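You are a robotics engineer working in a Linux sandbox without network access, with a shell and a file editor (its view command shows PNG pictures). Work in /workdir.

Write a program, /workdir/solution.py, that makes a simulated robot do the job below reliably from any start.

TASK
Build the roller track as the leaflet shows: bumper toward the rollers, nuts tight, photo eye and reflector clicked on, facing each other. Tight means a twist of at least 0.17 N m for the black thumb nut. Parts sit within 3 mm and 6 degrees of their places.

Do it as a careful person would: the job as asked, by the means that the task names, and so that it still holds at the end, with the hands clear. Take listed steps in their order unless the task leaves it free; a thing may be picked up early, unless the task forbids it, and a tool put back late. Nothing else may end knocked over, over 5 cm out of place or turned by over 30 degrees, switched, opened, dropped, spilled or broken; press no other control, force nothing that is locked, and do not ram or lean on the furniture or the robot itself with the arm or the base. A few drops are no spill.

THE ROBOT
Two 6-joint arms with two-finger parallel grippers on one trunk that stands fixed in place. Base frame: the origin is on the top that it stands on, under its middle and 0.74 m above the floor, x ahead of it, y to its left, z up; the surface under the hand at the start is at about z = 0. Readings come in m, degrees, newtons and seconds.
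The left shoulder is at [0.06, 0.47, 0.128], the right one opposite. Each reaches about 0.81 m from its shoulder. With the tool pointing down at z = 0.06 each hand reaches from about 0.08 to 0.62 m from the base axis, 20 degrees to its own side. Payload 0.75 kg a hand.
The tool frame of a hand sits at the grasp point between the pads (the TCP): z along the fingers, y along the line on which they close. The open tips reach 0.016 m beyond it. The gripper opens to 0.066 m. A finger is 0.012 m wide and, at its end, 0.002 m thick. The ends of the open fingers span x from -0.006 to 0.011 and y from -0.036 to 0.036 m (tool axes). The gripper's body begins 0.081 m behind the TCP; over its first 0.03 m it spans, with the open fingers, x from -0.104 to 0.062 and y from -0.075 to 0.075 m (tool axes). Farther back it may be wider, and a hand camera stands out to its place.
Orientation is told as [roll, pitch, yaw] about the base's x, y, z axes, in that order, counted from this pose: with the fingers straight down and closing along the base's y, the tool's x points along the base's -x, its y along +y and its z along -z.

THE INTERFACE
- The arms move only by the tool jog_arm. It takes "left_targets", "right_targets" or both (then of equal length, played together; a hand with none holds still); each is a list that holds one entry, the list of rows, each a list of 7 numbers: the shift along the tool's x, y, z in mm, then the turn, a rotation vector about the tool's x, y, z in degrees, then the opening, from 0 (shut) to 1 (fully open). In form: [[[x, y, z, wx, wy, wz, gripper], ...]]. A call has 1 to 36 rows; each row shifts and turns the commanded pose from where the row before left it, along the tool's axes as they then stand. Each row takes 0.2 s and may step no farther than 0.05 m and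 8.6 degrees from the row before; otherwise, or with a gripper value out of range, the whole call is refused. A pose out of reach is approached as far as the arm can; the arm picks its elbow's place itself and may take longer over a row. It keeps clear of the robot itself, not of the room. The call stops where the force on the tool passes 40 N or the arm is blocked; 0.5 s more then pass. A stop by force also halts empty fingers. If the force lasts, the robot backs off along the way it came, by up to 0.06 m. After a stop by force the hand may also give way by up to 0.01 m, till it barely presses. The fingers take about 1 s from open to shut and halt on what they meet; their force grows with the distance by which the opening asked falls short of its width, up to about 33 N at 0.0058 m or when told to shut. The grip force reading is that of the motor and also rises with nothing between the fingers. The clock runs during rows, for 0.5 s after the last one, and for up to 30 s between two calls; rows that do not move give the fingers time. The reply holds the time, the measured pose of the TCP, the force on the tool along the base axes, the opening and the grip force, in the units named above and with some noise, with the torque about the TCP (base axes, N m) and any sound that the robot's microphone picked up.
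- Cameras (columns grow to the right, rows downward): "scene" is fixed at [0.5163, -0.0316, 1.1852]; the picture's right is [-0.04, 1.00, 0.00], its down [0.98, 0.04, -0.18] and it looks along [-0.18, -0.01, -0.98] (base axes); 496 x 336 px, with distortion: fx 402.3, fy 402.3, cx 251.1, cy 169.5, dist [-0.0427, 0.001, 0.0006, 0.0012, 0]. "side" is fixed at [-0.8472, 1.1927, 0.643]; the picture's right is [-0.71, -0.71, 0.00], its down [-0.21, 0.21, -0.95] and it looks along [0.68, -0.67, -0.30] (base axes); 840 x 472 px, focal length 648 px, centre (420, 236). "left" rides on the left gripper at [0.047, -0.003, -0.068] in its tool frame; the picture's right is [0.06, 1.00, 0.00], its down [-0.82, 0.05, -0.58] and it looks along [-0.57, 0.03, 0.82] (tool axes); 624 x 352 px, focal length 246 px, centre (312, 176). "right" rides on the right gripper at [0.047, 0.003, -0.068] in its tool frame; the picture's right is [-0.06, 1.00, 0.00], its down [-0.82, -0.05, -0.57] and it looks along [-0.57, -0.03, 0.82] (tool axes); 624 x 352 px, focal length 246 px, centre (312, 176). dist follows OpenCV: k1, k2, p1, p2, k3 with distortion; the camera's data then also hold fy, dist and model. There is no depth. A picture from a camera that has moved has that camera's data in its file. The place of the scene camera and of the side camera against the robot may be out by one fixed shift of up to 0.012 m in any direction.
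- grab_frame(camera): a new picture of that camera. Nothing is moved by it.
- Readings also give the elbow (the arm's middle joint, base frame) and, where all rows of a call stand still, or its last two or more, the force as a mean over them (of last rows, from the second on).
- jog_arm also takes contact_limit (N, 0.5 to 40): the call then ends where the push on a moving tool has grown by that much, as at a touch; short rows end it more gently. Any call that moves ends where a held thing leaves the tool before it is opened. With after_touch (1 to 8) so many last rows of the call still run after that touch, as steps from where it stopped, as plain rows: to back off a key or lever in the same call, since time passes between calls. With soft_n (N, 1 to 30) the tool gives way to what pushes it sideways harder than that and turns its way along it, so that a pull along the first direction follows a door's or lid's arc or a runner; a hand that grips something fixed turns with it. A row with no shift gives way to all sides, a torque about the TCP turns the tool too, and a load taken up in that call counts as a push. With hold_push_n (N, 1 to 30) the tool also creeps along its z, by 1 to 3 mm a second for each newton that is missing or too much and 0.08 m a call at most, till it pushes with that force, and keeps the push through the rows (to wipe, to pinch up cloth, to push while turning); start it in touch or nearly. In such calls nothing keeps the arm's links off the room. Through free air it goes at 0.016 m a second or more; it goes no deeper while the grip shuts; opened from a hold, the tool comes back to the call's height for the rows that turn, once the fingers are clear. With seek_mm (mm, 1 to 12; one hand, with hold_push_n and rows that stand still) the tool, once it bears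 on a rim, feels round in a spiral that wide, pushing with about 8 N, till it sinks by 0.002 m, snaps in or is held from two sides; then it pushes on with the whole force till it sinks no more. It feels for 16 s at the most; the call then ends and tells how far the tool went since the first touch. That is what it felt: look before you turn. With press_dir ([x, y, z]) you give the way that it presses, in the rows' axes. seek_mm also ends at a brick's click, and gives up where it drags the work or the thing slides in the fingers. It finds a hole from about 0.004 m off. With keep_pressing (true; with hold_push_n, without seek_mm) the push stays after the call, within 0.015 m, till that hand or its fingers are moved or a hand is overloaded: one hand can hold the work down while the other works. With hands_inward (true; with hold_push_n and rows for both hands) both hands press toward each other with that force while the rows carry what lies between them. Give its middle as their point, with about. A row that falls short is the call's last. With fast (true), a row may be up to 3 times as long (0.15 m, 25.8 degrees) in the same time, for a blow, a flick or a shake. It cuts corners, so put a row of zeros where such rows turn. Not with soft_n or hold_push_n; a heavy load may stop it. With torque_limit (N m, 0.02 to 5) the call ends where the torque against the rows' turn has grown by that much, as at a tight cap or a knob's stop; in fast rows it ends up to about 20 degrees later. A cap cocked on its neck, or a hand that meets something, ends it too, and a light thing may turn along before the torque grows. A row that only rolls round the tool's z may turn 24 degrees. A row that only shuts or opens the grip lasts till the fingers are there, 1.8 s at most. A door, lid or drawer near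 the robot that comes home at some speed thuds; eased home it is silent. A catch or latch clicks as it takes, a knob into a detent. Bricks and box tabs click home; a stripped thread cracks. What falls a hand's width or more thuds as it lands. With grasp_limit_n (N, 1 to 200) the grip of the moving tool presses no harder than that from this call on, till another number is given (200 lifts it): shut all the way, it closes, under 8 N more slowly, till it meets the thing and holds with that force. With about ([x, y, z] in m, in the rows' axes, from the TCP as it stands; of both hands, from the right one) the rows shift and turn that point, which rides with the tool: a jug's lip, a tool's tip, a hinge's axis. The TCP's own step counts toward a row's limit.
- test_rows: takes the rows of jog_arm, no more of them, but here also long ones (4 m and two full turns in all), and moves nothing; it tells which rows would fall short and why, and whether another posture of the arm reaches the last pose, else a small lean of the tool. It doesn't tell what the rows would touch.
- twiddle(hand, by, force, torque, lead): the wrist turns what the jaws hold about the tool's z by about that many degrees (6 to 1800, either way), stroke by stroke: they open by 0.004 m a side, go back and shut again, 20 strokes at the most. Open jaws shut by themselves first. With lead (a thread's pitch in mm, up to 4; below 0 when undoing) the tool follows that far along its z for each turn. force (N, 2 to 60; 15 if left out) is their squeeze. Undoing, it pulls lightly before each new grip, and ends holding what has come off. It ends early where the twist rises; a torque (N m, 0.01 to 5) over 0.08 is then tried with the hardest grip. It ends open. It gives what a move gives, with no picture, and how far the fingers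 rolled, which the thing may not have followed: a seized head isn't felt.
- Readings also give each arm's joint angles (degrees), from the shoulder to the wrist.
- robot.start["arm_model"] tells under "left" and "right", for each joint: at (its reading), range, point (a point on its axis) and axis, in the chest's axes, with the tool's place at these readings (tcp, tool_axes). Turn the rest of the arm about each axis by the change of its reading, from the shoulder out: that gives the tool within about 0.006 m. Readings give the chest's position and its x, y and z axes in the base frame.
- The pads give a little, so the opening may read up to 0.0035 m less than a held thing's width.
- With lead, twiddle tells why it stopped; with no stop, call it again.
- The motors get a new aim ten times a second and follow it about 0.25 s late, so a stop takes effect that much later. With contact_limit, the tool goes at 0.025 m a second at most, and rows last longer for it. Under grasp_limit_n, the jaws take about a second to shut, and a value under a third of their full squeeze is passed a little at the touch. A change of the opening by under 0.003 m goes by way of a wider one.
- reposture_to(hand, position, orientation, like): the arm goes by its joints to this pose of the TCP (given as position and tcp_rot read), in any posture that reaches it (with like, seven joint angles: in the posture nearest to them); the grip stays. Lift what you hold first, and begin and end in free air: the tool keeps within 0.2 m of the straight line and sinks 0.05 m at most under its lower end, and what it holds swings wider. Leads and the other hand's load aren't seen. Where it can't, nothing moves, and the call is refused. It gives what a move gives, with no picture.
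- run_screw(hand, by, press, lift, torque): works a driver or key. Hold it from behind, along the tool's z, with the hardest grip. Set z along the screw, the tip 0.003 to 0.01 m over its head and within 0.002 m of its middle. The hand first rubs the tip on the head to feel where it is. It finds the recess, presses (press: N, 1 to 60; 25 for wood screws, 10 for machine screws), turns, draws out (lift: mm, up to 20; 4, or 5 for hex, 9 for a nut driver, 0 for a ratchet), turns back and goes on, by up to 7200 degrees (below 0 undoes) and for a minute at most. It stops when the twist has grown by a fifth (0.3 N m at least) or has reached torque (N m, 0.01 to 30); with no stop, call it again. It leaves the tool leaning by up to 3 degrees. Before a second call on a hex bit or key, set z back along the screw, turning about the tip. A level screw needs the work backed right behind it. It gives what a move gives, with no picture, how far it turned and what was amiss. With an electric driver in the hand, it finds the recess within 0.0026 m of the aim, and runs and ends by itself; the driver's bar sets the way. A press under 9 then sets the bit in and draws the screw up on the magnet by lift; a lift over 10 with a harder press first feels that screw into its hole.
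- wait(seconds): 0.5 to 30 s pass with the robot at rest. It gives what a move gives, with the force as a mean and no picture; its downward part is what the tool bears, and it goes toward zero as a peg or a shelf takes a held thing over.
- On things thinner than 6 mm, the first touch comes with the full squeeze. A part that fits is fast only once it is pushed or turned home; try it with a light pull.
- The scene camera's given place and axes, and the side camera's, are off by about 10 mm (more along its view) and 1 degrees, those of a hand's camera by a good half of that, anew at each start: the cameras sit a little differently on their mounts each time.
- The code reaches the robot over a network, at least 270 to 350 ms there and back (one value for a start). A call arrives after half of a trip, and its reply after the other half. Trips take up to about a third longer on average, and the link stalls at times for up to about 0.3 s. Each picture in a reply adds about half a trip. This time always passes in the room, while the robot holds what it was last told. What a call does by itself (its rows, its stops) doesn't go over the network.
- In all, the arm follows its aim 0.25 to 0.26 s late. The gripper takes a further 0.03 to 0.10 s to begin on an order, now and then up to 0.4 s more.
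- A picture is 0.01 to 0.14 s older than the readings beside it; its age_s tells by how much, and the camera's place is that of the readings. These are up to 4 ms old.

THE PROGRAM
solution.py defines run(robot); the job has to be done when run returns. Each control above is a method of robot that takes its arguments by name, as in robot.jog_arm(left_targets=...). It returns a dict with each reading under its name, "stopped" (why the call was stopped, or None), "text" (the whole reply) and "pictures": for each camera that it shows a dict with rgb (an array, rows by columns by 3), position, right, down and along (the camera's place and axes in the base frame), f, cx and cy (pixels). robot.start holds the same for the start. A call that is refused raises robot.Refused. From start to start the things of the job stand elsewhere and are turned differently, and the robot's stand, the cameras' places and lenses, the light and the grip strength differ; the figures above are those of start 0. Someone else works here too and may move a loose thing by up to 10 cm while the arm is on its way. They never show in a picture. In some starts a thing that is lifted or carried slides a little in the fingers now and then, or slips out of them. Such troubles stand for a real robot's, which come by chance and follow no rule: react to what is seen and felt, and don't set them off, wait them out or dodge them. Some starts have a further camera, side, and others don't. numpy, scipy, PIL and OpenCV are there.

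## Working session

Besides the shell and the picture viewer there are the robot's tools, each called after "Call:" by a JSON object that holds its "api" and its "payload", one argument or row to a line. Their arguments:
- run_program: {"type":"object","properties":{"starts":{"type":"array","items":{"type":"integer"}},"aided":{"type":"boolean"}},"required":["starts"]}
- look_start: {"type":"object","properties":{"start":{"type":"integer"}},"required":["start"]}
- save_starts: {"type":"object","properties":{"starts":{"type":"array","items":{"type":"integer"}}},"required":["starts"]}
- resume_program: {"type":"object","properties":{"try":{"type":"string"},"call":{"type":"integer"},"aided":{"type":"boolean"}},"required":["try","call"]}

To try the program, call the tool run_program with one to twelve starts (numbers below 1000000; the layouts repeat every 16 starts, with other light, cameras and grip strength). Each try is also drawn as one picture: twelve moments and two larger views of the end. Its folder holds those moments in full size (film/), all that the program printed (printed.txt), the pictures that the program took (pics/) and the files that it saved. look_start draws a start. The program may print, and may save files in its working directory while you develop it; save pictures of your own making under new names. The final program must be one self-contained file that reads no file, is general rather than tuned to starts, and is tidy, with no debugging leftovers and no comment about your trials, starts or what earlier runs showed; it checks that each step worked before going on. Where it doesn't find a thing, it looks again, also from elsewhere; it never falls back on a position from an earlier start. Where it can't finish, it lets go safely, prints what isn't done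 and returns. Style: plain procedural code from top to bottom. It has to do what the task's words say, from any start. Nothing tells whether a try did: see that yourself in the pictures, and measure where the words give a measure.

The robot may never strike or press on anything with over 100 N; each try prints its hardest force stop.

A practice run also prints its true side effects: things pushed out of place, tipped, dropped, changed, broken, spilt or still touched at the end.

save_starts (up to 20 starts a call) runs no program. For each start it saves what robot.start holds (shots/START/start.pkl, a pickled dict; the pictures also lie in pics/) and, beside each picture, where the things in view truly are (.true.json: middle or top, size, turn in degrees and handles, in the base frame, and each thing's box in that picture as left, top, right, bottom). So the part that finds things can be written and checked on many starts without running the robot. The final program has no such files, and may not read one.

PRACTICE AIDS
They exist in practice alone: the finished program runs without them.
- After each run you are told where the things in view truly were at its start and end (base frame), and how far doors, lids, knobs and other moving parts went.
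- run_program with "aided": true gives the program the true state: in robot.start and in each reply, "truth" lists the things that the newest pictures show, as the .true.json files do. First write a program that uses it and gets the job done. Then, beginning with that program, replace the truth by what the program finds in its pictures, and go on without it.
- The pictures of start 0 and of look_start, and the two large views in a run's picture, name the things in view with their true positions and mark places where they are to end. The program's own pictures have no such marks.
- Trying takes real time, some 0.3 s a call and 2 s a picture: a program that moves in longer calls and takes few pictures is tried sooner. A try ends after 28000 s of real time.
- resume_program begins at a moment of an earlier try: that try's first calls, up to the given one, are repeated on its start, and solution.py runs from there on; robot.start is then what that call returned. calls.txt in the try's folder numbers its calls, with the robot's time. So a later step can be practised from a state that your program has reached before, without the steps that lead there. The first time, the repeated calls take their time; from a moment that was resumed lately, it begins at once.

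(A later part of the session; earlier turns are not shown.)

```bash
cd /workdir && cat src/h_work.py
```

```text
# ---------------------------------------------------------------- taking, handing over and putting down

def set_grip(hand, opening, **options):
    return play(hand, [arms[hand]['aim']], opening, **options)


def let_go(hand, opening):
    """Opens the fingers and draws them back."""
    set_grip(hand, opening)
    follow(hand, [tool(hand) @ pose(-25 * Z), within_reach(hand, shifted(tool(hand) @ pose(-35 * Z), 15 * Z))], mm=15)


def close_on(way):
    """From a little short of a grip, moves in and closes the fingers. Gives by how much they miss the thing's width, or 0."""
    hand, thing = way['hand'], way['thing']
    grip = where(thing) @ way['grip']
    follow(hand, [grip @ pose(-35 * Z), grip @ pose(-19 * Z)], way['opening'], 15)
    hold_at(hand, grip @ pose(-19 * Z), min(1.5, (way['opening'] - way['width']) / 6), 2.5, 16 * Z)
    follow(hand, [grip], mm=8, free=False)
    if carry(tool(hand), 16 * Z)[2] > carry(grip, 16 * Z)[2] + 1.5:
        follow(hand, [shifted(grip, -1 * Z)], free=False)
    log('at grip', unstep(inv(grip) @ tool(hand)))
    set_grip(hand, 0, grasp_limit_n=200)
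    off = arms[hand]['opening'] - way['width']
    log('closed', arms[hand]['opening'], way['width'])
    if not -4 < off < 1:
        world['bad_grips'].append(grip)
        let_go(hand, way['opening'])
        return off
    hand_over(thing, hand)
    squared = step(unstep(thing['pose'] @ way['grip']) * [1, 0, 1, 0, 1, 0]) @ inv(way['grip'])
    thing.update(pose=squared, anchor=squared, width=way['width'], k=way['k'])
    return 0


def look_closely(hand, thing, grip):
    """Looks at a loose thing and its neighbours from a little short of a grip, and from farther off if it does not show."""
    views = [within_reach(hand, where(thing) @ grip @ pose((x, 0, z))) for x, z in ((25, -55), (0, -55), (25, -35), (0, -35), (-20, -45))]
    view = max(views, key=lambda T: min(10, clearance(T, gripper(0, 56), obstacles())))
    park(other(hand))
    travel(hand, view, 56)
    pic = look(hand)
    if not observe_lying(thing, pic):
        pic = look_at(hand, middle(thing), 190, 40)
        if not (pic and observe_lying(thing, pic, 6)):
            miss(thing)
        travel(hand, view, 56)
        pic = look(hand)
        observe_lying(thing, pic, 2)
    for near in world['things']:
        if near is not thing and near['on'] == 'table' and norm(carry(where(near), KINDS[near['kind']]['cloud']) - view[:3, 3]).min() < 75:
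            observe(near, pic, 3, 1.5)
    world['pegs'] = []
    if KINDS[thing['kind']]['small'] and not over_bed(middle(thing)):
        find_pegs(pic, middle(thing))


def take(way):
    """Picks a thing up as planned. Does not, and tells so, if a close look calls for a new plan."""
    hand, thing = way['hand'], way['thing']
    before = middle(thing)
    look_closely(hand, thing, way['grip'])
    now = hold(thing, hand, way['k'], obstacles(thing))
    log('hold', now['cost'], now['opening'], 'pegs', sum(map(len, world['pegs'])))
    if norm(middle(thing) - before) > 15 or now['cost'] > way['cost'] + 1:
        return False
    thing['home'] = where(thing)
    off = close_on(now)
    if off:
        thing.update(sure=not KINDS[thing['kind']]['small'], empties=thing['empties'] + (off < 0))
        if thing['empties'] > 1:
            miss(thing)
        raise Setback(f"the fingers missed the {thing['kind']}")
    follow(hand, [shifted(tool(hand), 15 * Z), within_reach(hand, shifted(tool(hand), 55 * Z))], mm=15)
    return True


def pass_across(way):
    """Gives the held thing to the other hand."""
    giver, thing, then = way['hand'], way['thing'], way['then']
    taker = other(giver)
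    park(taker)
    travel(giver, way['meeting'] @ inv(thing['pose']))
    observe_held(thing, look(giver))
    travel(taker, where(thing) @ then['grip'] @ pose(-100 * Z), 56)
    follow(taker, [where(thing) @ then['grip'] @ pose(-45 * Z)], mm=25)
    passed = observe(thing, look(taker), 2, 1) and not close_on(then)
    if passed:
        let_go(giver, way['width'] + 20)
    thing['pose'] = thing['anchor']
    empty = giver if passed else taker
    follow(empty, [tool(empty) @ pose(-50 * Z)])
    park(empty)
    if not passed:
        thing['jams'] += 1
        raise Setback(f"the other hand did not get the {thing['kind']}")


def set_down(thing, spots):
    """Puts a held thing down at the first of these spots that its hand can reach."""
    hand, points = thing['on'], obstacles()
    for spot in spots:
        _, end, opening = plan_place(hand, thing, inv(thing['pose']), thing['width'], spot, points, 25)
        if end is not None:
            park(other(hand))
            travel(hand, shifted(end, 25 * Z) @ inv(thing['pose']))
            observe_held(thing, look(hand))
            follow(hand, [shifted(end, height * Z) @ inv(thing['pose']) for height in (15, -3)], mm=5, free=False)
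            thing.update(on='table', pose=end, jams=0)
            return let_go(hand, opening)
    raise Setback(f"the {thing['kind']} cannot be put down")


def put_away(thing):
    """Puts a held thing down: where it came from, else flat on a free spot, else as it hangs in the fingers."""
    home = [] if over_bed(carry(thing['home'], KINDS[thing['kind']]['middle'])) else [thing['home']]
    set_down(thing, home + sorted(free_spots(thing, FACES), key=lambda spot: -round(spot[2, 2])) + free_spots(thing, [spin(Y, 180) @ thing['pose']]))


def fetch(name, place):
    """Gets a part into a grip that suits its place. One that lies on the bed comes first."""
    for _ in range(6):
        things = list(filter(None, map(held, HANDS)))
        if not things and (world['lost'] is not None or not loose_parts(name)):
            search_table(name)
        things = things or [t for t in loose_parts(name) if over_bed(middle(t))] or loose_parts(name)
        if not things:
            raise Setback(f'no {name} was found')
        if not any(thing['sure'] for thing in things):
            inspect(things[0])
        way = things[0]['jams'] < 2 and plan([thing for thing in things if thing['sure']], world['bed'] @ place)
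        if not way:
            if things[0]['on'] in HANDS:
                put_away(things[0])
            world.update(pegs=[], bad_grips=[])
            lose(things[0], 'has to be looked at and taken anew')
        thing = way['thing']
        log('PLAN', name, way['hand'], way['cost'], 'then' in way, 'spot' in way, middle(thing), 'lean', angle((where(thing) @ way['grip'])[:3, 2], -Z), 'x', way['grip'][0, 3])
        if thing['on'] in HANDS or take(way):
            if 'then' in way:
                pass_across(way)
            if 'spot' not in way:
                return thing
            set_down(thing, [way['spot']])
    raise Setback(f'the {name} could not be brought into the right grip')


# ---------------------------------------------------------------- fitting

def above(thing, end, height, aside=(0, 0, 0)):
    """The tool's pose that holds a thing this high over its place on the bed."""
    return world['bed'] @ shifted(end, height * Z + aside) @ inv(thing['pose'])


def gaps(thing, end):
    """How far a thing's two key points are from their places, in the bed's axes."""
    keys = KINDS[thing['kind']]['keys']
    return carry(inv(world['bed']) @ where(thing), keys) - carry(end, keys)


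def unsettle_bed(mm):
    world['doubt'][30:, 30:] += np.diag([mm, mm, mm / 3]) ** 2


def sight_both(thing, hands):
    """Matches the bed and a held thing to a picture from each of these hands. Gives the last match of the bed."""
    for hand in hands:
        pic = look(hand)
        fit = sight_bed(pic)
        observe_held(thing, pic)
    return fit


def regain_bed(hand):
    """Looks for the bed anew: near where it was, and then everywhere."""
    unsettle_bed(10)
    pic = look_at(hand, world['bed'][:3, 3], 270)
    if not (pic and sight_bed(pic)['match'] > 0.35):
        find_bed(hand)


def bring_over(thing, end):
    """Carries a thing to above its place, by way of a pose from which the bed is in plain view."""
    hand, its = thing['on'], KINDS[thing['kind']]
    height = max(its['rims'][0] + 30, 80 - carry(end, its['cloud'])[:, 2].min())
    aside = unit(carry(inv(world['bed']), SHOULDER[hand]) - end[:3, 3]) * [30, 30, 0]
    park(other(hand))
    travel(hand, above(thing, end, height, aside))
    fit = sight_both(thing, [hand])
    if fit['count'] > 200 and fit['match'] < 0.25 and not thing.pop('doubted', False):
        thing['doubted'] = True
        regain_bed(other(hand))
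        raise Setback('the bed had to be found anew')
    follow(hand, [above(thing, end, height), above(thing, end, its['rims'][0] + 7)], mm=20)


def post_watcher(thing):
    """Brings the free hand to where it sees a held thing from the side of the fingers. Gives that hand in a list, if there is room."""
    holder, hand, target = thing['on'], other(thing['on']), middle(thing)
    wrist = links(holder, joints_for(holder, tool(holder)))[3]
    points = np.vstack([carry(tool(holder), gripper_cloud(thing['width'])), carry(wrist, cloud(cylinder(0, 0, 50, -300, 30), 12))])
    points = np.vstack([obstacles(), points, points - 35 * Z])
    aside = (heading(tool(holder)[:3, 1]) - heading(target - SHOULDER[hand]) + 90) % 180 - 90
    for distance in (230, 270, 310):
        view = viewpoint(hand, target - 15 * Z, distance, np.clip(aside, -50, 50), 55, points)
        if view is not None:
            travel(hand, view, 66)
            return [hand]
    return []


def feel_in(thing, end, rim, hands):
    """Lowers a thing past a rim, with a small spiral if it comes to rest there. Tells whether it went in."""
    spiral = [0.2 * t * np.array([np.cos(t), np.sin(t), 0]) for t in np.linspace(0, 6 * np.pi, 30)]
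    for asides in ([], spiral):
        follow(thing['on'], [above(thing, end, rim - 7, aside) for aside in asides + [0 * Z]], mm=4, free=False)
        sight_both(thing, hands)
        log('wiggled' if asides else 'down', rim, gaps(thing, end).ravel())
        if gaps(thing, end)[:, 2].max() < rim - 3:
            return True
    return False


def thread_in(thing, end):
    """Aims a thing and lowers it until it has started into its place. The other hand watches where one view is not enough."""
    hand, its = thing['on'], KINDS[thing['kind']]
    hands = [hand]
    for attempt in range(3):
        if hands == [hand] and (attempt or thing['kind'] == 'end stop'):
            hands += post_watcher(thing)
        sight_both(thing, hands)
        hold_at(hand, above(thing, end, its['rims'][0] + 4), 0.6, 2, carry(thing['pose'], its['keys']))
        log('hover', hands, gaps(thing, end).ravel())
        if all(feel_in(thing, end, rim, hands) for rim in its['rims']):
            return
        unsettle_bed(1)
        follow(hand, [shifted(tool(hand), (its['rims'][0] + 7 - gaps(thing, end)[:, 2].min()) * Z)], mm=5, free=False)
    thing['jams'] += 1
    raise Setback(f"the {thing['kind']} does not go in")


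def clicked():
    return world['heard'].rfind('snap') > world['heard'].rfind('pop')


def put(thing, place):
    """Fits a held thing and lets go of it. A nut is left on its thread, the photo eye and the reflector are pushed on until they snap."""
    hand, name = thing['on'], thing['kind']
    cost, end, opening = plan_place(hand, thing, inv(thing['pose']), thing['width'], world['bed'] @ place, obstacles())
    if end is None:
        thing['jams'] += 2
        raise Setback(f'the {name} has turned in the fingers')
    end = inv(world['bed']) @ end
    log('place', cost, opening, 'lean', angle(above(thing, end, 0)[:3, 2], -Z))
    seat, world['heard'] = shifted(end, THREAD * (name == 'nut') * Z), ''
    bring_over(thing, end)
    thread_in(thing, end)
    for push in range(2, 15 if name in CLICKING else 3, 2):
        if not clicked():
            follow(hand, [above(thing, seat, -push)], mm=5, free=False)
            log('seated', push, gaps(thing, end).ravel(), arms[hand]['force'])
    thing.update(on='bed', pose=seat, place=place, fitter=hand, jams=0)
    let_go(hand, opening)
    park(other(hand))


def sits(thing, seat):
    """Whether a thing is as near to its seat as it can only be when it has gone in."""
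    off, turn = gaps(thing, seat), unstep(inv(seat) @ thing['pose'])[3:]
    log('result', off.ravel(), turn)
    if 'roller' in thing['kind']:
        return np.abs(off).max() < 5
    return np.abs(off).max() < 3 and (norm(turn[:2]) < 10 if thing['kind'] == 'nut' else norm(turn) < 5)


def check_seat(thing):
    """Looks at a fitted thing, from up to three sides, until it is seen to sit. If it does not, it counts as loose again."""
    hand, seat, seen = thing['fitter'], thing['pose'], None
    unsettle_bed(0.5)
    for aside in (None, 40, -60):
        pic = look(hand) if aside is None else look_at(hand, middle(thing), 190, aside)
        if pic:
            sight_bed(pic)
            if observe(thing, pic, 1.5, 1) or observe(thing, pic, 5, 4):
                fits, seen, thing['pose'] = sits(thing, seat), where(thing), seat
                if fits and (clicked() or thing['kind'] not in CLICKING):
                    thing['fitter'] = None
                    return
    if seen is None:
        lose(thing, 'is not to be seen in its place')
    thing.update(on='table', pose=seen, place=None)
    raise Setback(f"the {thing['kind']} does not sit in its place")


# ---------------------------------------------------------------- tightening

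THREAD = 5.4   # a nut starts on its thread this far above its seat, and sinks 1 mm a turn


def over_nut(hand, nut, roll, aside=0.0):
    """The pose with the fingertips at a nut's rim and the wrist at this roll. The tool leans only if it must, to reach."""
    T = pose(where(nut)[:3, 3] + 19.5 * Z, 180 * Y)
    short = within_reach(hand, T)[:3, 3] - T[:3, 3]
    T = turned(T, np.degrees(np.cross(Z, short) / 212), carry(T, 12 * Z))
    return T @ spin(Z, roll - joints_for(hand, T)[5]) @ pose(-aside * X)


def plan_strokes(nut):
    """The hand that turns a nut best, and the wrist's rolls between which it stays clear of what stands near."""
    ways, rolls = [], np.arange(-150, 151, 10)
    for hand in HANDS:
        poses = [over_nut(hand, nut, roll) for roll in rolls]
        marks = ''.join(' o'[int(clearance(T, gripper(0, 66), world['fixtures']) > 12)] for T in poses)
        arc = max(marks.split(' '), key=len)
        cost = angle(poses[15][:3, 2], -Z) + min(strain(hand, poses[15]), 9) + 30 / (len(arc) + 0.1)
        ways.append((cost, hand, rolls[marks.index(arc)], rolls[marks.index(arc) + len(arc) - 1]))
    return min(ways)[1:]


def roll_to(hand, roll, **options):
    """Turns the wrist alone."""
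    by = roll - joints_for(hand, tool(hand))[5]
    count = int(abs(by) / 22) + 1
    return play(hand, [arms[hand]['aim'] @ spin(Z, by * (k + 1) / count) for k in range(count)], **options)


def nut_gap(hand, nut, turned_by):
    """Looks how high a nut stands over its seat. Where it does not show, its last turn tells."""
    guess = max(gaps(nut, nut['place'])[0, 2] - turned_by / 360, 0)
    nut['pose'] = shifted(nut['place'], guess * Z)
    unsettle_bed(0.3)
    pic = look(hand)
    sight_bed(pic)
    seen = observe(nut, pic, (0.5, 0.5, 1.2), 0.5)
    gap = gaps(nut, nut['place'])[0, 2]
    log('NUT', seen, guess, gaps(nut, nut['place'])[0])
    nut['pose'] = shifted(nut['place'], max(gap, 0) * Z)
    return gap


def grip_nut(hand, nut, T, force):
    hold_at(hand, T, 0.7, 1.5, 12 * Z)
    set_grip(hand, 0, grasp_limit_n=force)
    if not 19 < arms[hand]['opening'] < 27:
        nut['fitter'] = hand
        raise Setback('the fingers missed the nut')


def run_down(hand, nut, first, last):
    """Runs a nut down to near its seat in long strokes, with a grip so light that it slips if the nut gets there."""
    gap = nut_gap(hand, nut, 0)
    for _ in range(3000 // (last - first)):
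        if gap < 0.8:
            break
        arc = min(last - first, 360 * (gap - 0.4))
        grip_nut(hand, nut, over_nut(hand, nut, first), 12)
        reply = roll_to(hand, first + arc, torque_limit=0.12)
        log('ROLLED', arc, reply[hand + '_moment'][2], arms[hand]['opening'], gaps(dict(nut, on=hand, pose=pose(19.5 * Z)), nut['place'])[0])
        set_grip(hand, 36)
        roll_to(hand, first)
        gap = nut_gap(hand, nut, arc)
        if reply['stopped']:
            break


def wrench(hand, nut, first, last):
    """One stroke with a hard grip, in short steps. Tells whether the twist rose well above what makes a nut tight."""
    roll_to(hand, first)
    roll, twists = first + 10, [0]
    idle = np.clip(follow(hand, [over_nut(hand, nut, roll, 2)])[hand + '_moment'][2], 0, 0.15)
    grip_nut(hand, nut, over_nut(hand, nut, roll, 2), 200)
    while roll < last and twists[-1] < 0.28 and np.sum(np.array(twists) > 0.21) < 4:
        roll += 8 if twists[-1] > 0.08 else 20
        twists.append(follow(hand, [over_nut(hand, nut, roll, 2)], free=False)[hand + '_moment'][2] - idle)
    log('HARD', idle, np.array(twists), arms[hand]['opening'], arms[hand]['force'], gaps(dict(nut, on=hand, pose=pose((2, 0, 19.5))), nut['place'])[0])
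    set_grip(hand, 36)
    return nut_gap(hand, nut, roll - first) < 2.5 and (twists[-1] >= 0.28 or np.sum(np.array(twists) > 0.21) >= 4)


def tighten(nut):
    hand, first, last = plan_strokes(nut)
    log('STROKES', hand, first, last)
    if last - first < 40:
        raise Setback('there is no room to turn the nut')
    park(other(hand))
    travel(hand, within_reach(hand, shifted(over_nut(hand, nut, first), 30 * Z)), 40)
    run_down(hand, nut, first, last)
    first, last = np.clip((first + last) // 2 + np.array([-80, 80]), first, last - 20)
    if not any(wrench(hand, nut, first, last) for _ in range(1000 // (last - first))):
        raise Setback('the nut does not come tight')
    let_go(hand, 40)


# ---------------------------------------------------------------- the job

def draw_back():
    """After a setback: lifts low hands out of the work, with empty fingers a little opened."""
    unsettle_bed(1.5)
    for hand in sorted(HANDS, key=lambda hand: held(hand) is not None):
        if tool(hand)[2, 3] < 115:
            if not held(hand):
                set_grip(hand, max(arms[hand]['opening'] + 6, 66 * arms[hand]['grip']))
            follow(hand, [shifted(tool(hand), 20 * Z), within_reach(hand, shifted(tool(hand), (140 - tool(hand)[2, 3]) * Z))], mm=12)


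def persist(what, action, *arguments):
    """Does a step, and takes it up again after a setback. Tells whether it got done."""
    for attempt in range(10):
        try:
            if attempt:
                draw_back()
            action(*arguments)
            return True
        except (Setback, world['robot'].Refused) as why:
            print(f'{what}: {why}')
    return False


def fitted_at(place):
    return next((thing for thing in world['things'] if thing.get('place') is place), None)


def install(name, place):
    if not fitted_at(place):
        put(fetch(name, place), place)
    if fitted_at(place)['fitter']:
        check_seat(fitted_at(place))
    if name == 'nut':
        tighten(fitted_at(place))


def stand_clear():
    for thing in list(filter(None, map(held, HANDS))):
        put_away(thing)
    for hand in HANDS:
        park(hand)


def run(robot):
    begin(robot)
    steps = []
    undone = [] if persist('find the bed', calibrate) else ['everything, as the bed was not found']
    for group in places() if not undone else ():
        hand = 'right' if 'roller' in group[0][0] else 'left'
        group.sort(key=lambda part: -norm((world['bed'] @ part[1])[:3, 3] - SHOULDER[hand]))
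        steps += [(f'fit the {name}', install, name, place) for name, place in group]
    while steps and persist(*steps[0]):
        steps.pop(0)
    undone += [what for what, *_ in steps]
    persist('take the hands away', stand_clear)
    print('Not done: ' + '; '.join(undone) if undone else 'The roller track is built.')
```

```bash
cd /workdir && cat dev/hook.py dev/full.py tools/dv.py tools/mk.py tools/smoke.py tools/show.py tools/calls.py dev/nutcases.py dev/crop.py dev/det.py dev/mock.py
```

```text
import pickle,time,sys,traceback,os
np.set_printoptions(precision=2,suppress=True,linewidth=200)
_LOG=open('log.txt','w',buffering=1)
_S=dict(n=0,pics=0,t=0,cur=None)
_print=print
def log(*a): _print(f"[{_S['n']} {_S['t']:.0f}s]",*a,file=_LOG)
def down(x,y,z,yaw=0,pitch=0): return pose((x,y,z),(0,0,yaw))@pose(turn=(0,180+pitch,0))
def truth(name):
    return [t for t in world['truth'] if name in t['name']]
class _R:
    def __init__(s,r): s.r=r; s.start=r.start; s.Refused=r.Refused
    def __getattr__(s,k):
        f=getattr(s.r,k)
        def g(**a):
            if _S['t']>_S.get('limit',1e9): raise Exception('dev time limit')
            r=f(**a); _S['n']+=1; _S['t']=r.get('time',_S['t'])
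            if 'truth' in r: world['truth']=r['truth']['things'] if isinstance(r['truth'],dict) else r['truth']
            if k=='grab_frame':
                _flush(); _S['pics']+=1; p=r['pictures'][a['camera']]; _S['raw']=p
            elif k!='test_rows':
                h=a.get('hand') or ('left' if 'left_targets' in a else 'right')
                extra=[l for l in r['text'].split('\n') if not l.startswith(('left_','right_','time','chest')) and 'joints allow' not in l]
                if extra or _S.get('verbose'): log('  >',k,{x:v for x,v in a.items() if 'targets' not in x},'F',r[h+'_ft_force'],'M',r[h+'_moment'],'open',r[h+'_opening'],r[h+'_gripper_force'],' / '.join(extra))
            return r
        return g
def _flush():
    c=_S['cur']
    if c: pickle.dump(c,open(f"p{c['no']:03d}.pkl",'wb'))
    _S['cur']=None
_look0=look
def look(hand):
    pic=_look0(hand); _S['cur']=dict(no=_S['pics'],call=_S['n'],raw=_S['raw'],hand=hand,pose=pic['pose'],mount=arms[hand]['mount'],opening=arms[hand]['opening'],fits=[]); return pic
_hunt0=hunt
def hunt(pic,shape,T,spread,others=(),**k):
    t=time.process_time(); f=_hunt0(pic,shape,T,spread,others,**k)
    name=([n for n,v in globals().items() if v is shape]+['BED'])[0]
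    if _S['cur']: _S['cur']['fits'].append(dict(name=name,prior=inv(pic['pose'])@T,view=inv(pic['pose'])@f['pose'],spread=spread,match=f['match'],others=[(carry(inv(pic['pose']),c),p@pic['pose']) for c,p in others] if name=='ROLLER' else ()))
    log(f"  p{_S['pics']} {name} m{f['match']:.2f} n{f['count']}",unstep(inv(T)@f['pose']),'sd',np.sqrt(np.diag(np.linalg.inv(f['told']+1e-4*np.eye(6)))).round(1),f"{time.process_time()-t:.1f}s"); return f
def checkpoint(name):
    pickle.dump((arms,{k:v for k,v in world.items() if k!='robot'},_S['n']),open(f'ck_{name}.pkl','wb')); log('CHECKPOINT',name)
def restore(robot,f):
    a,w,n=pickle.load(open('/workdir/runs/'+f,'rb')); arms.update(a); world.update(w,robot=robot); _S['n']=n
def dev(f):
    def run(robot):
        t=robot.start.get('truth')
        if t: world['truth']=t['things'] if isinstance(t,dict) else t
        try: f(_R(robot))
        except Exception: log(traceback.format_exc()); _print(traceback.format_exc()[-150:])
        _flush()
    return run
def view(hand,target,d,yaw,lean):
    T=down(0,0,0,yaw,35-lean); T[:3,3]=np.array(target)-T[:3,:3]@(MOUNT[hand][:3,3]+MOUNT[hand][:3,2]*d); return T
def tpose(t,dz=0): return pose(np.array(t['centre'])*1000+[0,0,dz],(0,0,t['yaw']))
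def wspread(T,mm,deg):
    R=T[:3,:3].T; S=np.zeros((6,6)); S[:3,:3]=R*mm; S[3:,3:]=R*deg; return S

_play0=play
_MV=open('moves.txt','w')
def play(hand,aims,grip=None,**o):
    a=arms[hand]; before=joints(hand,a['read']); a0=joints(hand,a['aim']); sag=a['sag'].copy(); who=sys._getframe(1).f_code.co_name+'<'+sys._getframe(2).f_code.co_name
    try: return _play0(hand,aims,grip,**o)
    finally: _print(_S['n'],_S['t'],hand,who,len(aims),int(held(hand) is not None),*np.r_[before,a0,joints(hand,aims[-1]),joints(hand,a['read']),sag,a['force']].round(3),file=_MV,flush=True)
_hold0=hold_at
def hold_at(hand,T,mm,high,points):
    n=_S['n']
    try: _hold0(hand,T,mm,high,points)
    finally:
        off=np.reshape(carry(tool(hand),points)-carry(T,points),(-1,3)); log('  hold_at',_S['n']-n,off[norm(off[:,:2]).argmax()].round(1))
def _true(thing):
    tr=world.get('truth') or []; b=[t for t in tr if 'bed' in t['name']]
    if b: _S['tbed']=pose(np.array(b[0]['centre'])*[1000,1000,0],b[0]['yaw']*Z)@pose(-13.5*X)
    c=[t for t in tr if thing['kind'].split()[-1] in t['name'] and thing['kind'].split()[0] in t['name']]
    if not c or 'tbed' not in _S: return ''
    m=carry(inv(world['bed']),middle(thing)); B=pose(_S['tbed'][:3,3],heading(world['bed'][:3,0])*Z) if abs((heading(world['bed'][:3,0])-heading(_S['tbed'][:3,0])+180)%360-180)<1 else _S['tbed']
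    t=min(c,key=lambda t:norm(carry(inv(B),np.array(t['centre'])*1000)-m)); d=carry(inv(B),np.array(t['centre'])*1000)-m
    return f"TRUE-est {d.round(1)} yaw {(t['yaw']-heading(B[:3,0])+180)%360-180:.0f} tilt {t['tilt']}" if norm(d)<45 else ''
_log0=log
def log(*a):
    if a[0] in ('hover','down','wiggled','result','NUT','HARD','hold','place','seated'):
        l=sys._getframe(1).f_locals; a+=(_true(l.get('thing') or l.get('nut')),)
    _log0(*a)
_S['limit']=3300
def print(*a): log('PRINT',*a)
_persist=persist
def persist(what,*a):
    log('=====',what,f'cpu {time.process_time():.0f}')
    try: r=_persist(what,*a)
    except Exception as e:
        if 'dev time' in str(e): raise
        log('CRASH',traceback.format_exc()); r=False
    _S['step']=_S.get('step',0)+1
    if not r:
        log('FAILED',what); _S['fails']=_S.get('fails',0)+1
        if _S['fails']>2 or 'bed' in what or 'strip' in what: return False
        _persist('clear',lambda:(draw_back(),stand_clear()))
    checkpoint(f"{_S['step']:02d}"); return True
run=dev(run)
import os; os.environ['OPENBLAS_NUM_THREADS']='1'
import glob,pickle,sys,time,json
import numpy as np, cv2
np.set_printoptions(precision=2,suppress=True,linewidth=170)
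for _f in sorted(glob.glob('/workdir/src/*.py')): exec(compile(open(_f).read(),_f,'exec'))
def draw(pic,items,s=2,gamma=0.7,others=()):
    im=cv2.resize((255*(pic['rgb']/255.)**gamma).astype(np.uint8),None,fx=s,fy=s,interpolation=cv2.INTER_CUBIC)
    for it in items:
        shape,T=it[:2]; col=it[2] if len(it)>2 else (255,0,0)
        f=outline(pic,shape,T,others)
        if len(f)==0: continue
        for p in project(pic,carry(inv(pic['pose'])@T,f[:,:3])):
            cv2.circle(im,tuple(int(v) for v in ((p+.5)*s-.5)*16),int(8*max(1,s/2)),col,-1,cv2.LINE_AA,4)
    return im
def label(im,t): cv2.putText(im,str(t),(4,14),0,0.5,(255,255,0),1); return im
def sheet(f,ims,c):
    h=max(i.shape[0] for i in ims); w=max(i.shape[1] for i in ims)
    W=np.zeros((h*((len(ims)+c-1)//c),w*c,3),np.uint8)
    for k,i in enumerate(ims): W[k//c*h:k//c*h+i.shape[0],k%c*w:k%c*w+i.shape[1]]=i
    cv2.imwrite(f,W[:,:,::-1])
MOUNT0={h:frame(np.array([s*.0600,.9982,0]),np.array([-.574,s*.0345,.818]),[47,-s*3,-68]) for h,s in(('left',1),('right',-1))}
def rpy(a): return Rotation.from_euler('xyz',a,degrees=True).as_matrix()@np.diag([-1.,1,-1])
def stpose(st,h):
    T=np.eye(4); T[:3,:3]=rpy(st[h+'_tcp_rot']); T[:3,3]=np.array(st[h+'_position'])*1000; return T
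def load(f):
    L=pickle.load(open(f,'rb')); P=[]; M={}
    for l in L:
        p=prepare(l['pic']); p.update(cam=l['cam'],tag=l['tag'],st=l['st'],truth=l.get('truth')); P.append(p)
        h=l['cam']
        if h in MOUNT0:
            p['opening']=l['st'][h+'_opening']*1000
            if h not in M:
                p['pose']=MOUNT0[h]
                b=max((track(p,finger_edges(p['opening']),pose((0,0,z)),np.diag([4,3,3,.4,.4,.4])) for z in(-10,-5,0,5,10)),key=lambda f:f['match'])
                M[h]=inv(b['pose'])@MOUNT0[h]; print(h,'mount',unstep(b['pose']),b['match'])
            p['mount']=M[h]; p['tool']=p['read']@inv(MOUNT0[h]); p['pose']=p['tool']@M[h]
            p['fingers']=moved(fingers(p['opening']),inv(M[h]))['solids']
    return P
def wspread(T,centre,mm,deg):
    "spread in shape frame for world-axis shifts and turns about centre"
    R=T[:3,:3].T; c=carry(inv(T),centre); S=np.zeros((6,6)); S[:3,:3]=R*mm; S[3:,3:]=R*deg; S[:3,3:]=np.radians(np.cross(c,S[3:,3:].T)).T; return S
def shapefit(make,P0,pics,Ts,fixed=(),iters=4,reach=(3,2,2,1.5,1.5,1.5),others=None,sig=3):
    "joint fit of shape parameters and per-picture poses"
    p=dict(P0); K=[k for k in p if k not in fixed]; Ts=list(Ts)
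    for it in range(iters):
        S=make(p); dS=[make(dict(p,**{k:p[k]+.002})) for k in K]
        H=np.zeros((len(K)+6*len(pics),)*2); g=np.zeros(len(H)); ms=[]
        for j,pic in enumerate(pics):
            f=outline(pic,S,Ts[j],others[j] if others else (),gap=1.5); px,n,mv=linearise(pic,Ts[j],f); way,cl=nearest_edges(pic,px,n,reach[it]); Jp=np.einsum('ni,nij->nj',n,mv)
            eye=carry(inv(Ts[j]),pic['pose'][:3,3])
            def allpts(S):
                o=[np.vstack(S['edges'])[:,:6]]
                for a,b,r in S['tubes']:
                    ax=unit(b-a); out=eye-a-ax*((eye-a)@ax); near=min(.9,r/norm(out))
                    for s in(-1,1):
                        rim=r*(near*unit(out)+s*np.sqrt(1-near**2)*np.cross(ax,unit(out))); o.append(edge(a+rim,b+rim,Z,Z)['edges'][0][:,:6])
                return np.vstack(o)
            A=allpts(S); from scipy.spatial import cKDTree; idx=cKDTree(A).query(f)[1]
            J=np.zeros((len(f),len(H))); J[:,len(K)+6*j:][:,:6]=Jp
            for k,s in enumerate(dS):
                B=allpts(s)
                if len(B)==len(A): J[:,k]=((B-A)[idx,:3]*Jp[:,:3]).sum(1)/.002
            w=cl/(1+(way/(.4*reach[it]))**2)**2; H+=(J.T*w)@J; g+=(J.T*w)@way; ms.append(np.mean(cl*np.exp(-(way/.8)**2)))
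        H[range(len(K)),range(len(K))]+=1/sig**2; H+=np.eye(len(H))*1e-3
        d=np.linalg.solve(H,g)
        for k,v in zip(K,d): p[k]+=v
        Ts=[T@step(v) for T,v in zip(Ts,d[len(K):].reshape(-1,6))]
    sd=np.sqrt(np.diag(np.linalg.inv(H)))
    print(' '.join(f'{k}={p[k]:.2f}({s:.2f})' for k,s in zip(K,sd)),np.array(ms))
    return p,Ts
def loadp(run,no):
    d=glob.glob('/workdir/runs/'+run+'*')[0]; r=pickle.load(open(f'{d}/p{int(no):03d}.pkl','rb')); p=prepare(r['raw']); p['no']=no; p['rec']=r
    if 'mount' in r: p.update(pose=r['pose'],hand=r['hand'],fingers=moved(fingers(r['opening']),inv(r['mount']))['solids'])
    return p
def ray(p,u,v): return p['pose'][:3,:3]@np.r_[(np.array([u,v])-p['centre'])/p['f'],1]
def ground(p,u,v,z=0): r=ray(p,u,v); o=p['pose'][:3,3]; return o+r*(z-o[2])/r[2]
def tri(*obs):
    A=np.zeros((3,3)); b=np.zeros(3)
    for p,u,v in obs: r=unit(ray(p,u,v)); M=np.eye(3)-np.outer(r,r); A+=M; b+=M@p['pose'][:3,3]
    return np.linalg.solve(A,b)
def log(*a): pass
# mk.py experiment.py : solution.py = src/* + dev/hook.py + experiment
import glob,sys
s=''.join(open(f).read() for f in sorted(glob.glob('/workdir/src/*.py')))
if len(sys.argv)>1: s+='\n\n'+open('/workdir/dev/hook.py').read()+'\n\n'+''.join(open(f).read() for f in sys.argv[1:])
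compile(s,'solution.py','exec'); open('/workdir/solution.py','w').write(s)
# runs solution.py for a few calls on a stub robot, to catch slips in the wrappers
import os,pickle,runpy,numpy as np
os.environ['OPENBLAS_NUM_THREADS']='1'
os.makedirs('/tmp/smoke_start0',exist_ok=True); os.chdir('/tmp/smoke_start0')
st=pickle.load(open('/workdir/shots/0/start.pkl','rb')); st.pop('truth',None)
class R:
    start=st; n=0
    class Refused(Exception): pass
    def jog_arm(s,**a):
        s.n+=1
        if s.n>6: raise SystemExit('smoke ok')
        return dict(st,stopped=None,text='')
    def grab_frame(s,camera): return dict(pictures=st['pictures'],text='',time=1)
runpy.run_path('/workdir/solution.py')['run'](R())
# show.py rundir scale cols nos... -> v/a.png  (red: fit, green: prior with -p; -n no overlay)
exec(open('/workdir/tools/dv.py').read())
A=[a for a in sys.argv[1:] if not a.startswith('-')]; d=glob.glob('/workdir/runs/'+A[0]+'*')[0]; s=float(A[1]); c=int(A[2]); ims=[]
for no in A[3:]:
    no,*crop=no.split(':')
    r=pickle.load(open(f'{d}/p{int(no):03d}.pkl','rb')); p=prepare(r['raw']); p['pose']=np.eye(4)
    if 'mount' in r: p['fingers']=moved(fingers(r['opening']),inv(r['mount']))['solids']
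    it=[(globals()[f['name']],f['view'],(255,0,0) if f['match']>.36 else (255,0,255)) for f in r['fits']]
    if '-p' in sys.argv: it=[(globals()[f['name']],f['prior'],(0,255,0)) for f in r['fits']]+it
    if '-n' in sys.argv: it=[]
    z=float(crop[2]) if crop else s; im=draw(p,it,z)
    if crop:
        w,h=int(624*s),int(352*s); u=int(np.clip(float(crop[0])*z-w/2,0,im.shape[1]-w)); v=int(np.clip(float(crop[1])*z-h/2,0,im.shape[0]-h)); im=im[v:v+h,u:u+w].copy()
    ims.append(label(im,f"{no} c{r['call']} "+' '.join(f"{f['name'][:3]}{f['match']:.2f}" for f in r['fits'][:6])))
sheet('/workdir/v/a.png',ims,c)
import pickle,glob,sys
d=glob.glob('/workdir/runs/'+sys.argv[1]+'*')[0]; rg=[tuple(map(int,a.split('-'))) for a in sys.argv[2:]]
for f in sorted(glob.glob(d+'/p*.pkl')):
    r=pickle.load(open(f,'rb'))
    if any(a<=r['call']<=b for a,b in rg): print(r['no'],f"c{r['call']}",r['hand'][0],end=' | ')
print()
exec(open('/workdir/dev/crop.py').read())
import re
def picks(run,kind):
    "close-look pictures for each PLAN of this kind that led to a hold"
    d=f'/workdir/runs/{run}'; calls={}
    for f in sorted(glob.glob(d+'/p*.pkl')): r=pickle.load(open(f,'rb')); calls[r['call']]=r['no']
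    out=[]; step=0; L=open(d+'/log.txt').read().split('\n')
    for i,l in enumerate(L):
        m=re.search(r'CHECKPOINT (\d+)',l)
        if m: step=int(m[1])
        m=re.search(r'PLAN '+kind+r' \w+ \S+ \w+ \w+ \[([^\]]*)\]',l)
        if m and ' hold ' in L[i+1]: out.append((step,calls[int(L[i+1][1:].split()[0])],np.array(m[1].split(),float)))
    return out
def state(run,step):
    a,w,k=pickle.load(open(f'/workdir/runs/{run}/ck_{step:02d}.pkl','rb')); world.update(w); arms.update(a)
if __name__=='__main__' and len(sys.argv)>1:
    C=[]
    for s in (80,81,82,83,84,85,86,92,93,95):
        run=f'022_start{s}'
        for kind in ('nut','steel roller','orange roller','end stop','strip','rail','photo eye','reflector'):
            C+=[(run,kind,*p) for p in picks(run,kind)]
    pickle.dump(C,open('/workdir/dev/picks022.pkl','wb')); print(len(C))
exec(open('/workdir/tools/dv.py').read())
def crops(run,nos,point,size=300,mm=90,items=lambda p:[],gamma=.6):
    ims=[]
    for no in nos:
        p=loadp(run,no) if np.isscalar(no) else no; s=carry(inv(p['pose']),point); u,v=project(p,s); z=size/(mm*p['f']/s[2])
        im=draw(p,items(p),z,gamma); im=cv2.copyMakeBorder(im,size,size,size,size,0); x,y=int(np.clip(u*z+size/2,0,im.shape[1]-size)),int(np.clip(v*z+size/2,0,im.shape[0]-size))
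        ims.append(label(im[y:y+size,x:x+size].copy(),p['no']))
    return ims
exec(open('/workdir/dev/sv.py').read())
def log(*a): O.append(a[1][:3]+" "+" ".join(a[2:][-4:]).replace("0.","."))
for s in sys.argv[1:]:
    P,D=loadsv(s); t=time.process_time(); world.update(things=[],misses=[],bare=False,pegs=[],strays=set(),bad_grips=[],surveys=1); O=[]; take_stock(P)
    odd=[(t['kind'],t['pose'][2,:3].round(1).tolist()) for t in world['things'] if 'roller' not in t['kind'] and t['pose'][2,2]<.97]
    print(s,int(s)%16,len(P),f'{time.process_time()-t:.0f}s',[n for n in KINDS if missing(n)],odd,'\n    ',', '.join(O),flush=True)
    pickle.dump(world['things'],open(f'/tmp/things{s}.pkl','wb'))
# kinematic dry run of the whole job on a detected layout: python dev/mock.py START..
exec(open('/workdir/dev/sv.py').read())
def sag_and_slack(h,a): return np.zeros(6),np.full(6,1e-3)
def learn_lag(*a): pass
class M:
    class Refused(Exception): pass
    t=0
    def reply(s,stop=None):
        r=dict(stopped=stop,text='heard: snap' if any(held(h) and held(h)['kind'] in CLICKING and 'place' not in held(h) and over_bed(middle(held(h))*[1,1,1]-unit((middle(held(h))-world['bed'][:3,3])*[1,1,0])*35) and where(held(h))[2,3]<35 for h in HANDS) else '')
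        for h in HANDS:
            T=s.T[h]; r[h+'_position']=T[:3,3]/1000; r[h+'_tcp_rot']=Rotation.from_matrix(T[:3,:3]*[-1,1,-1]).as_euler('xyz',degrees=True); r[h+'_opening']=s.o[h]/1000; r[h+'_ft_force']=[0,0,0]; r[h+'_moment']=[0,0,.4*(s.o[h]<30)]
        return r
    def jog_arm(s,**a):
        h='left' if 'left_targets' in a else 'right'; rows=a[h+'_targets'][0]; s.t+=len(rows)*.2+.9
        for r in rows:
            assert norm(np.array(r[:3]))<=50 and (norm(np.array(r[3:6]))<=8.6 or norm(np.array(r[3:5]))<.01 and abs(r[5])<=24),r
            s.T[h]=s.T[h]@step(np.array(r[:6])); s.o[h]=r[6]*66 if r[6]>0 else s.w[h]
            j=joints(h,s.T[h])
            if j[2]<5 or abs(j[5])>172 or abs(j[3])>110 or j[4]>128: s.bad.append(f"{h[0]}{j.round()}")
            if len(s.hit)<1 and s.T[h][2,3]>60:
                c=clearance(s.T[h],gripper(0,66),world['fixtures'],-99)
                if c<3: s.hit.append(f"{c:.0f}@{s.T[h][:3,3].round()}")
        return s.reply()
    def twiddle(s,**a): return s.reply('x')
_c=close_on; _p=persist
def close_on(way): world['robot'].w[way['hand']]=way['width']; return _c(way)
def look(h): world['robot'].t+=.6; return dict(hand=h)
def observe(*a): return True
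def observe_held(*a): return True
def sight_bed(p): return dict(match=1,count=999)
def observe_lying(*a): return True
def find_pegs(*a): pass
def inspect(t): t['sure']=True
_w=post_watcher
def post_watcher(t): r=_w(t); O.append('W'+str(len(r))); return r
def calibrate(): pass
def begin(r): pass
_g=grip_nut
def grip_nut(h,*a): world['robot'].w[h]=23; _g(h,*a)
def log(*a):
    if a[0]=='PLAN': O.append(f"{a[1][:3]}:{a[2][0]}{a[3]:.1f}{'H'*a[4]}{'R'*a[5]}/{a[8]:.0f}")
    if a[0]=='place': O[-1]+=f"/{a[4]:.0f}"
    if a[0]=='STROKES': O.append(f"{a[1][0]}{a[2]}..{a[3]}")
def persist(*a):
    R.bad=[]; R.hit=[]; r=_p(*a)
    if R.bad or R.hit: O.append(f"<{len(R.bad)} {R.bad[:1]} {R.hit}>")
    return r
for s in sys.argv[1:]:
    P,D=loadsv(s); world.update(things=pickle.load(open(f'/tmp/things{s}.pkl','rb')),heard='',lost=None,misses=[],surveys=0,errors=np.zeros(33),pegs=[],strays=set(),bad_grips=[]); world['fixtures']=fixtures()
    for t in world['things']: t.update(sure=True,jams=0,empties=0)
    world['bare']=cv2.erode((suits('table',plan_view(P))>.5).astype(np.uint8),np.ones((7,7)))>0
    R=M(); R.T={h:arms[h]['read'] for h in HANDS}; R.o=dict(left=66,right=66); R.w={}; world['robot']=R; O=[]
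    for h in HANDS: arms[h].update(sag=np.zeros(6),slack=np.ones(6),lag_doubt=np.eye(18)*.01); lose_aim(h)
    t=time.process_time(); run(R); print(s,f"cpu {time.process_time()-t:.0f} sim {R.t:.0f}",' '.join(O),flush=True)
```

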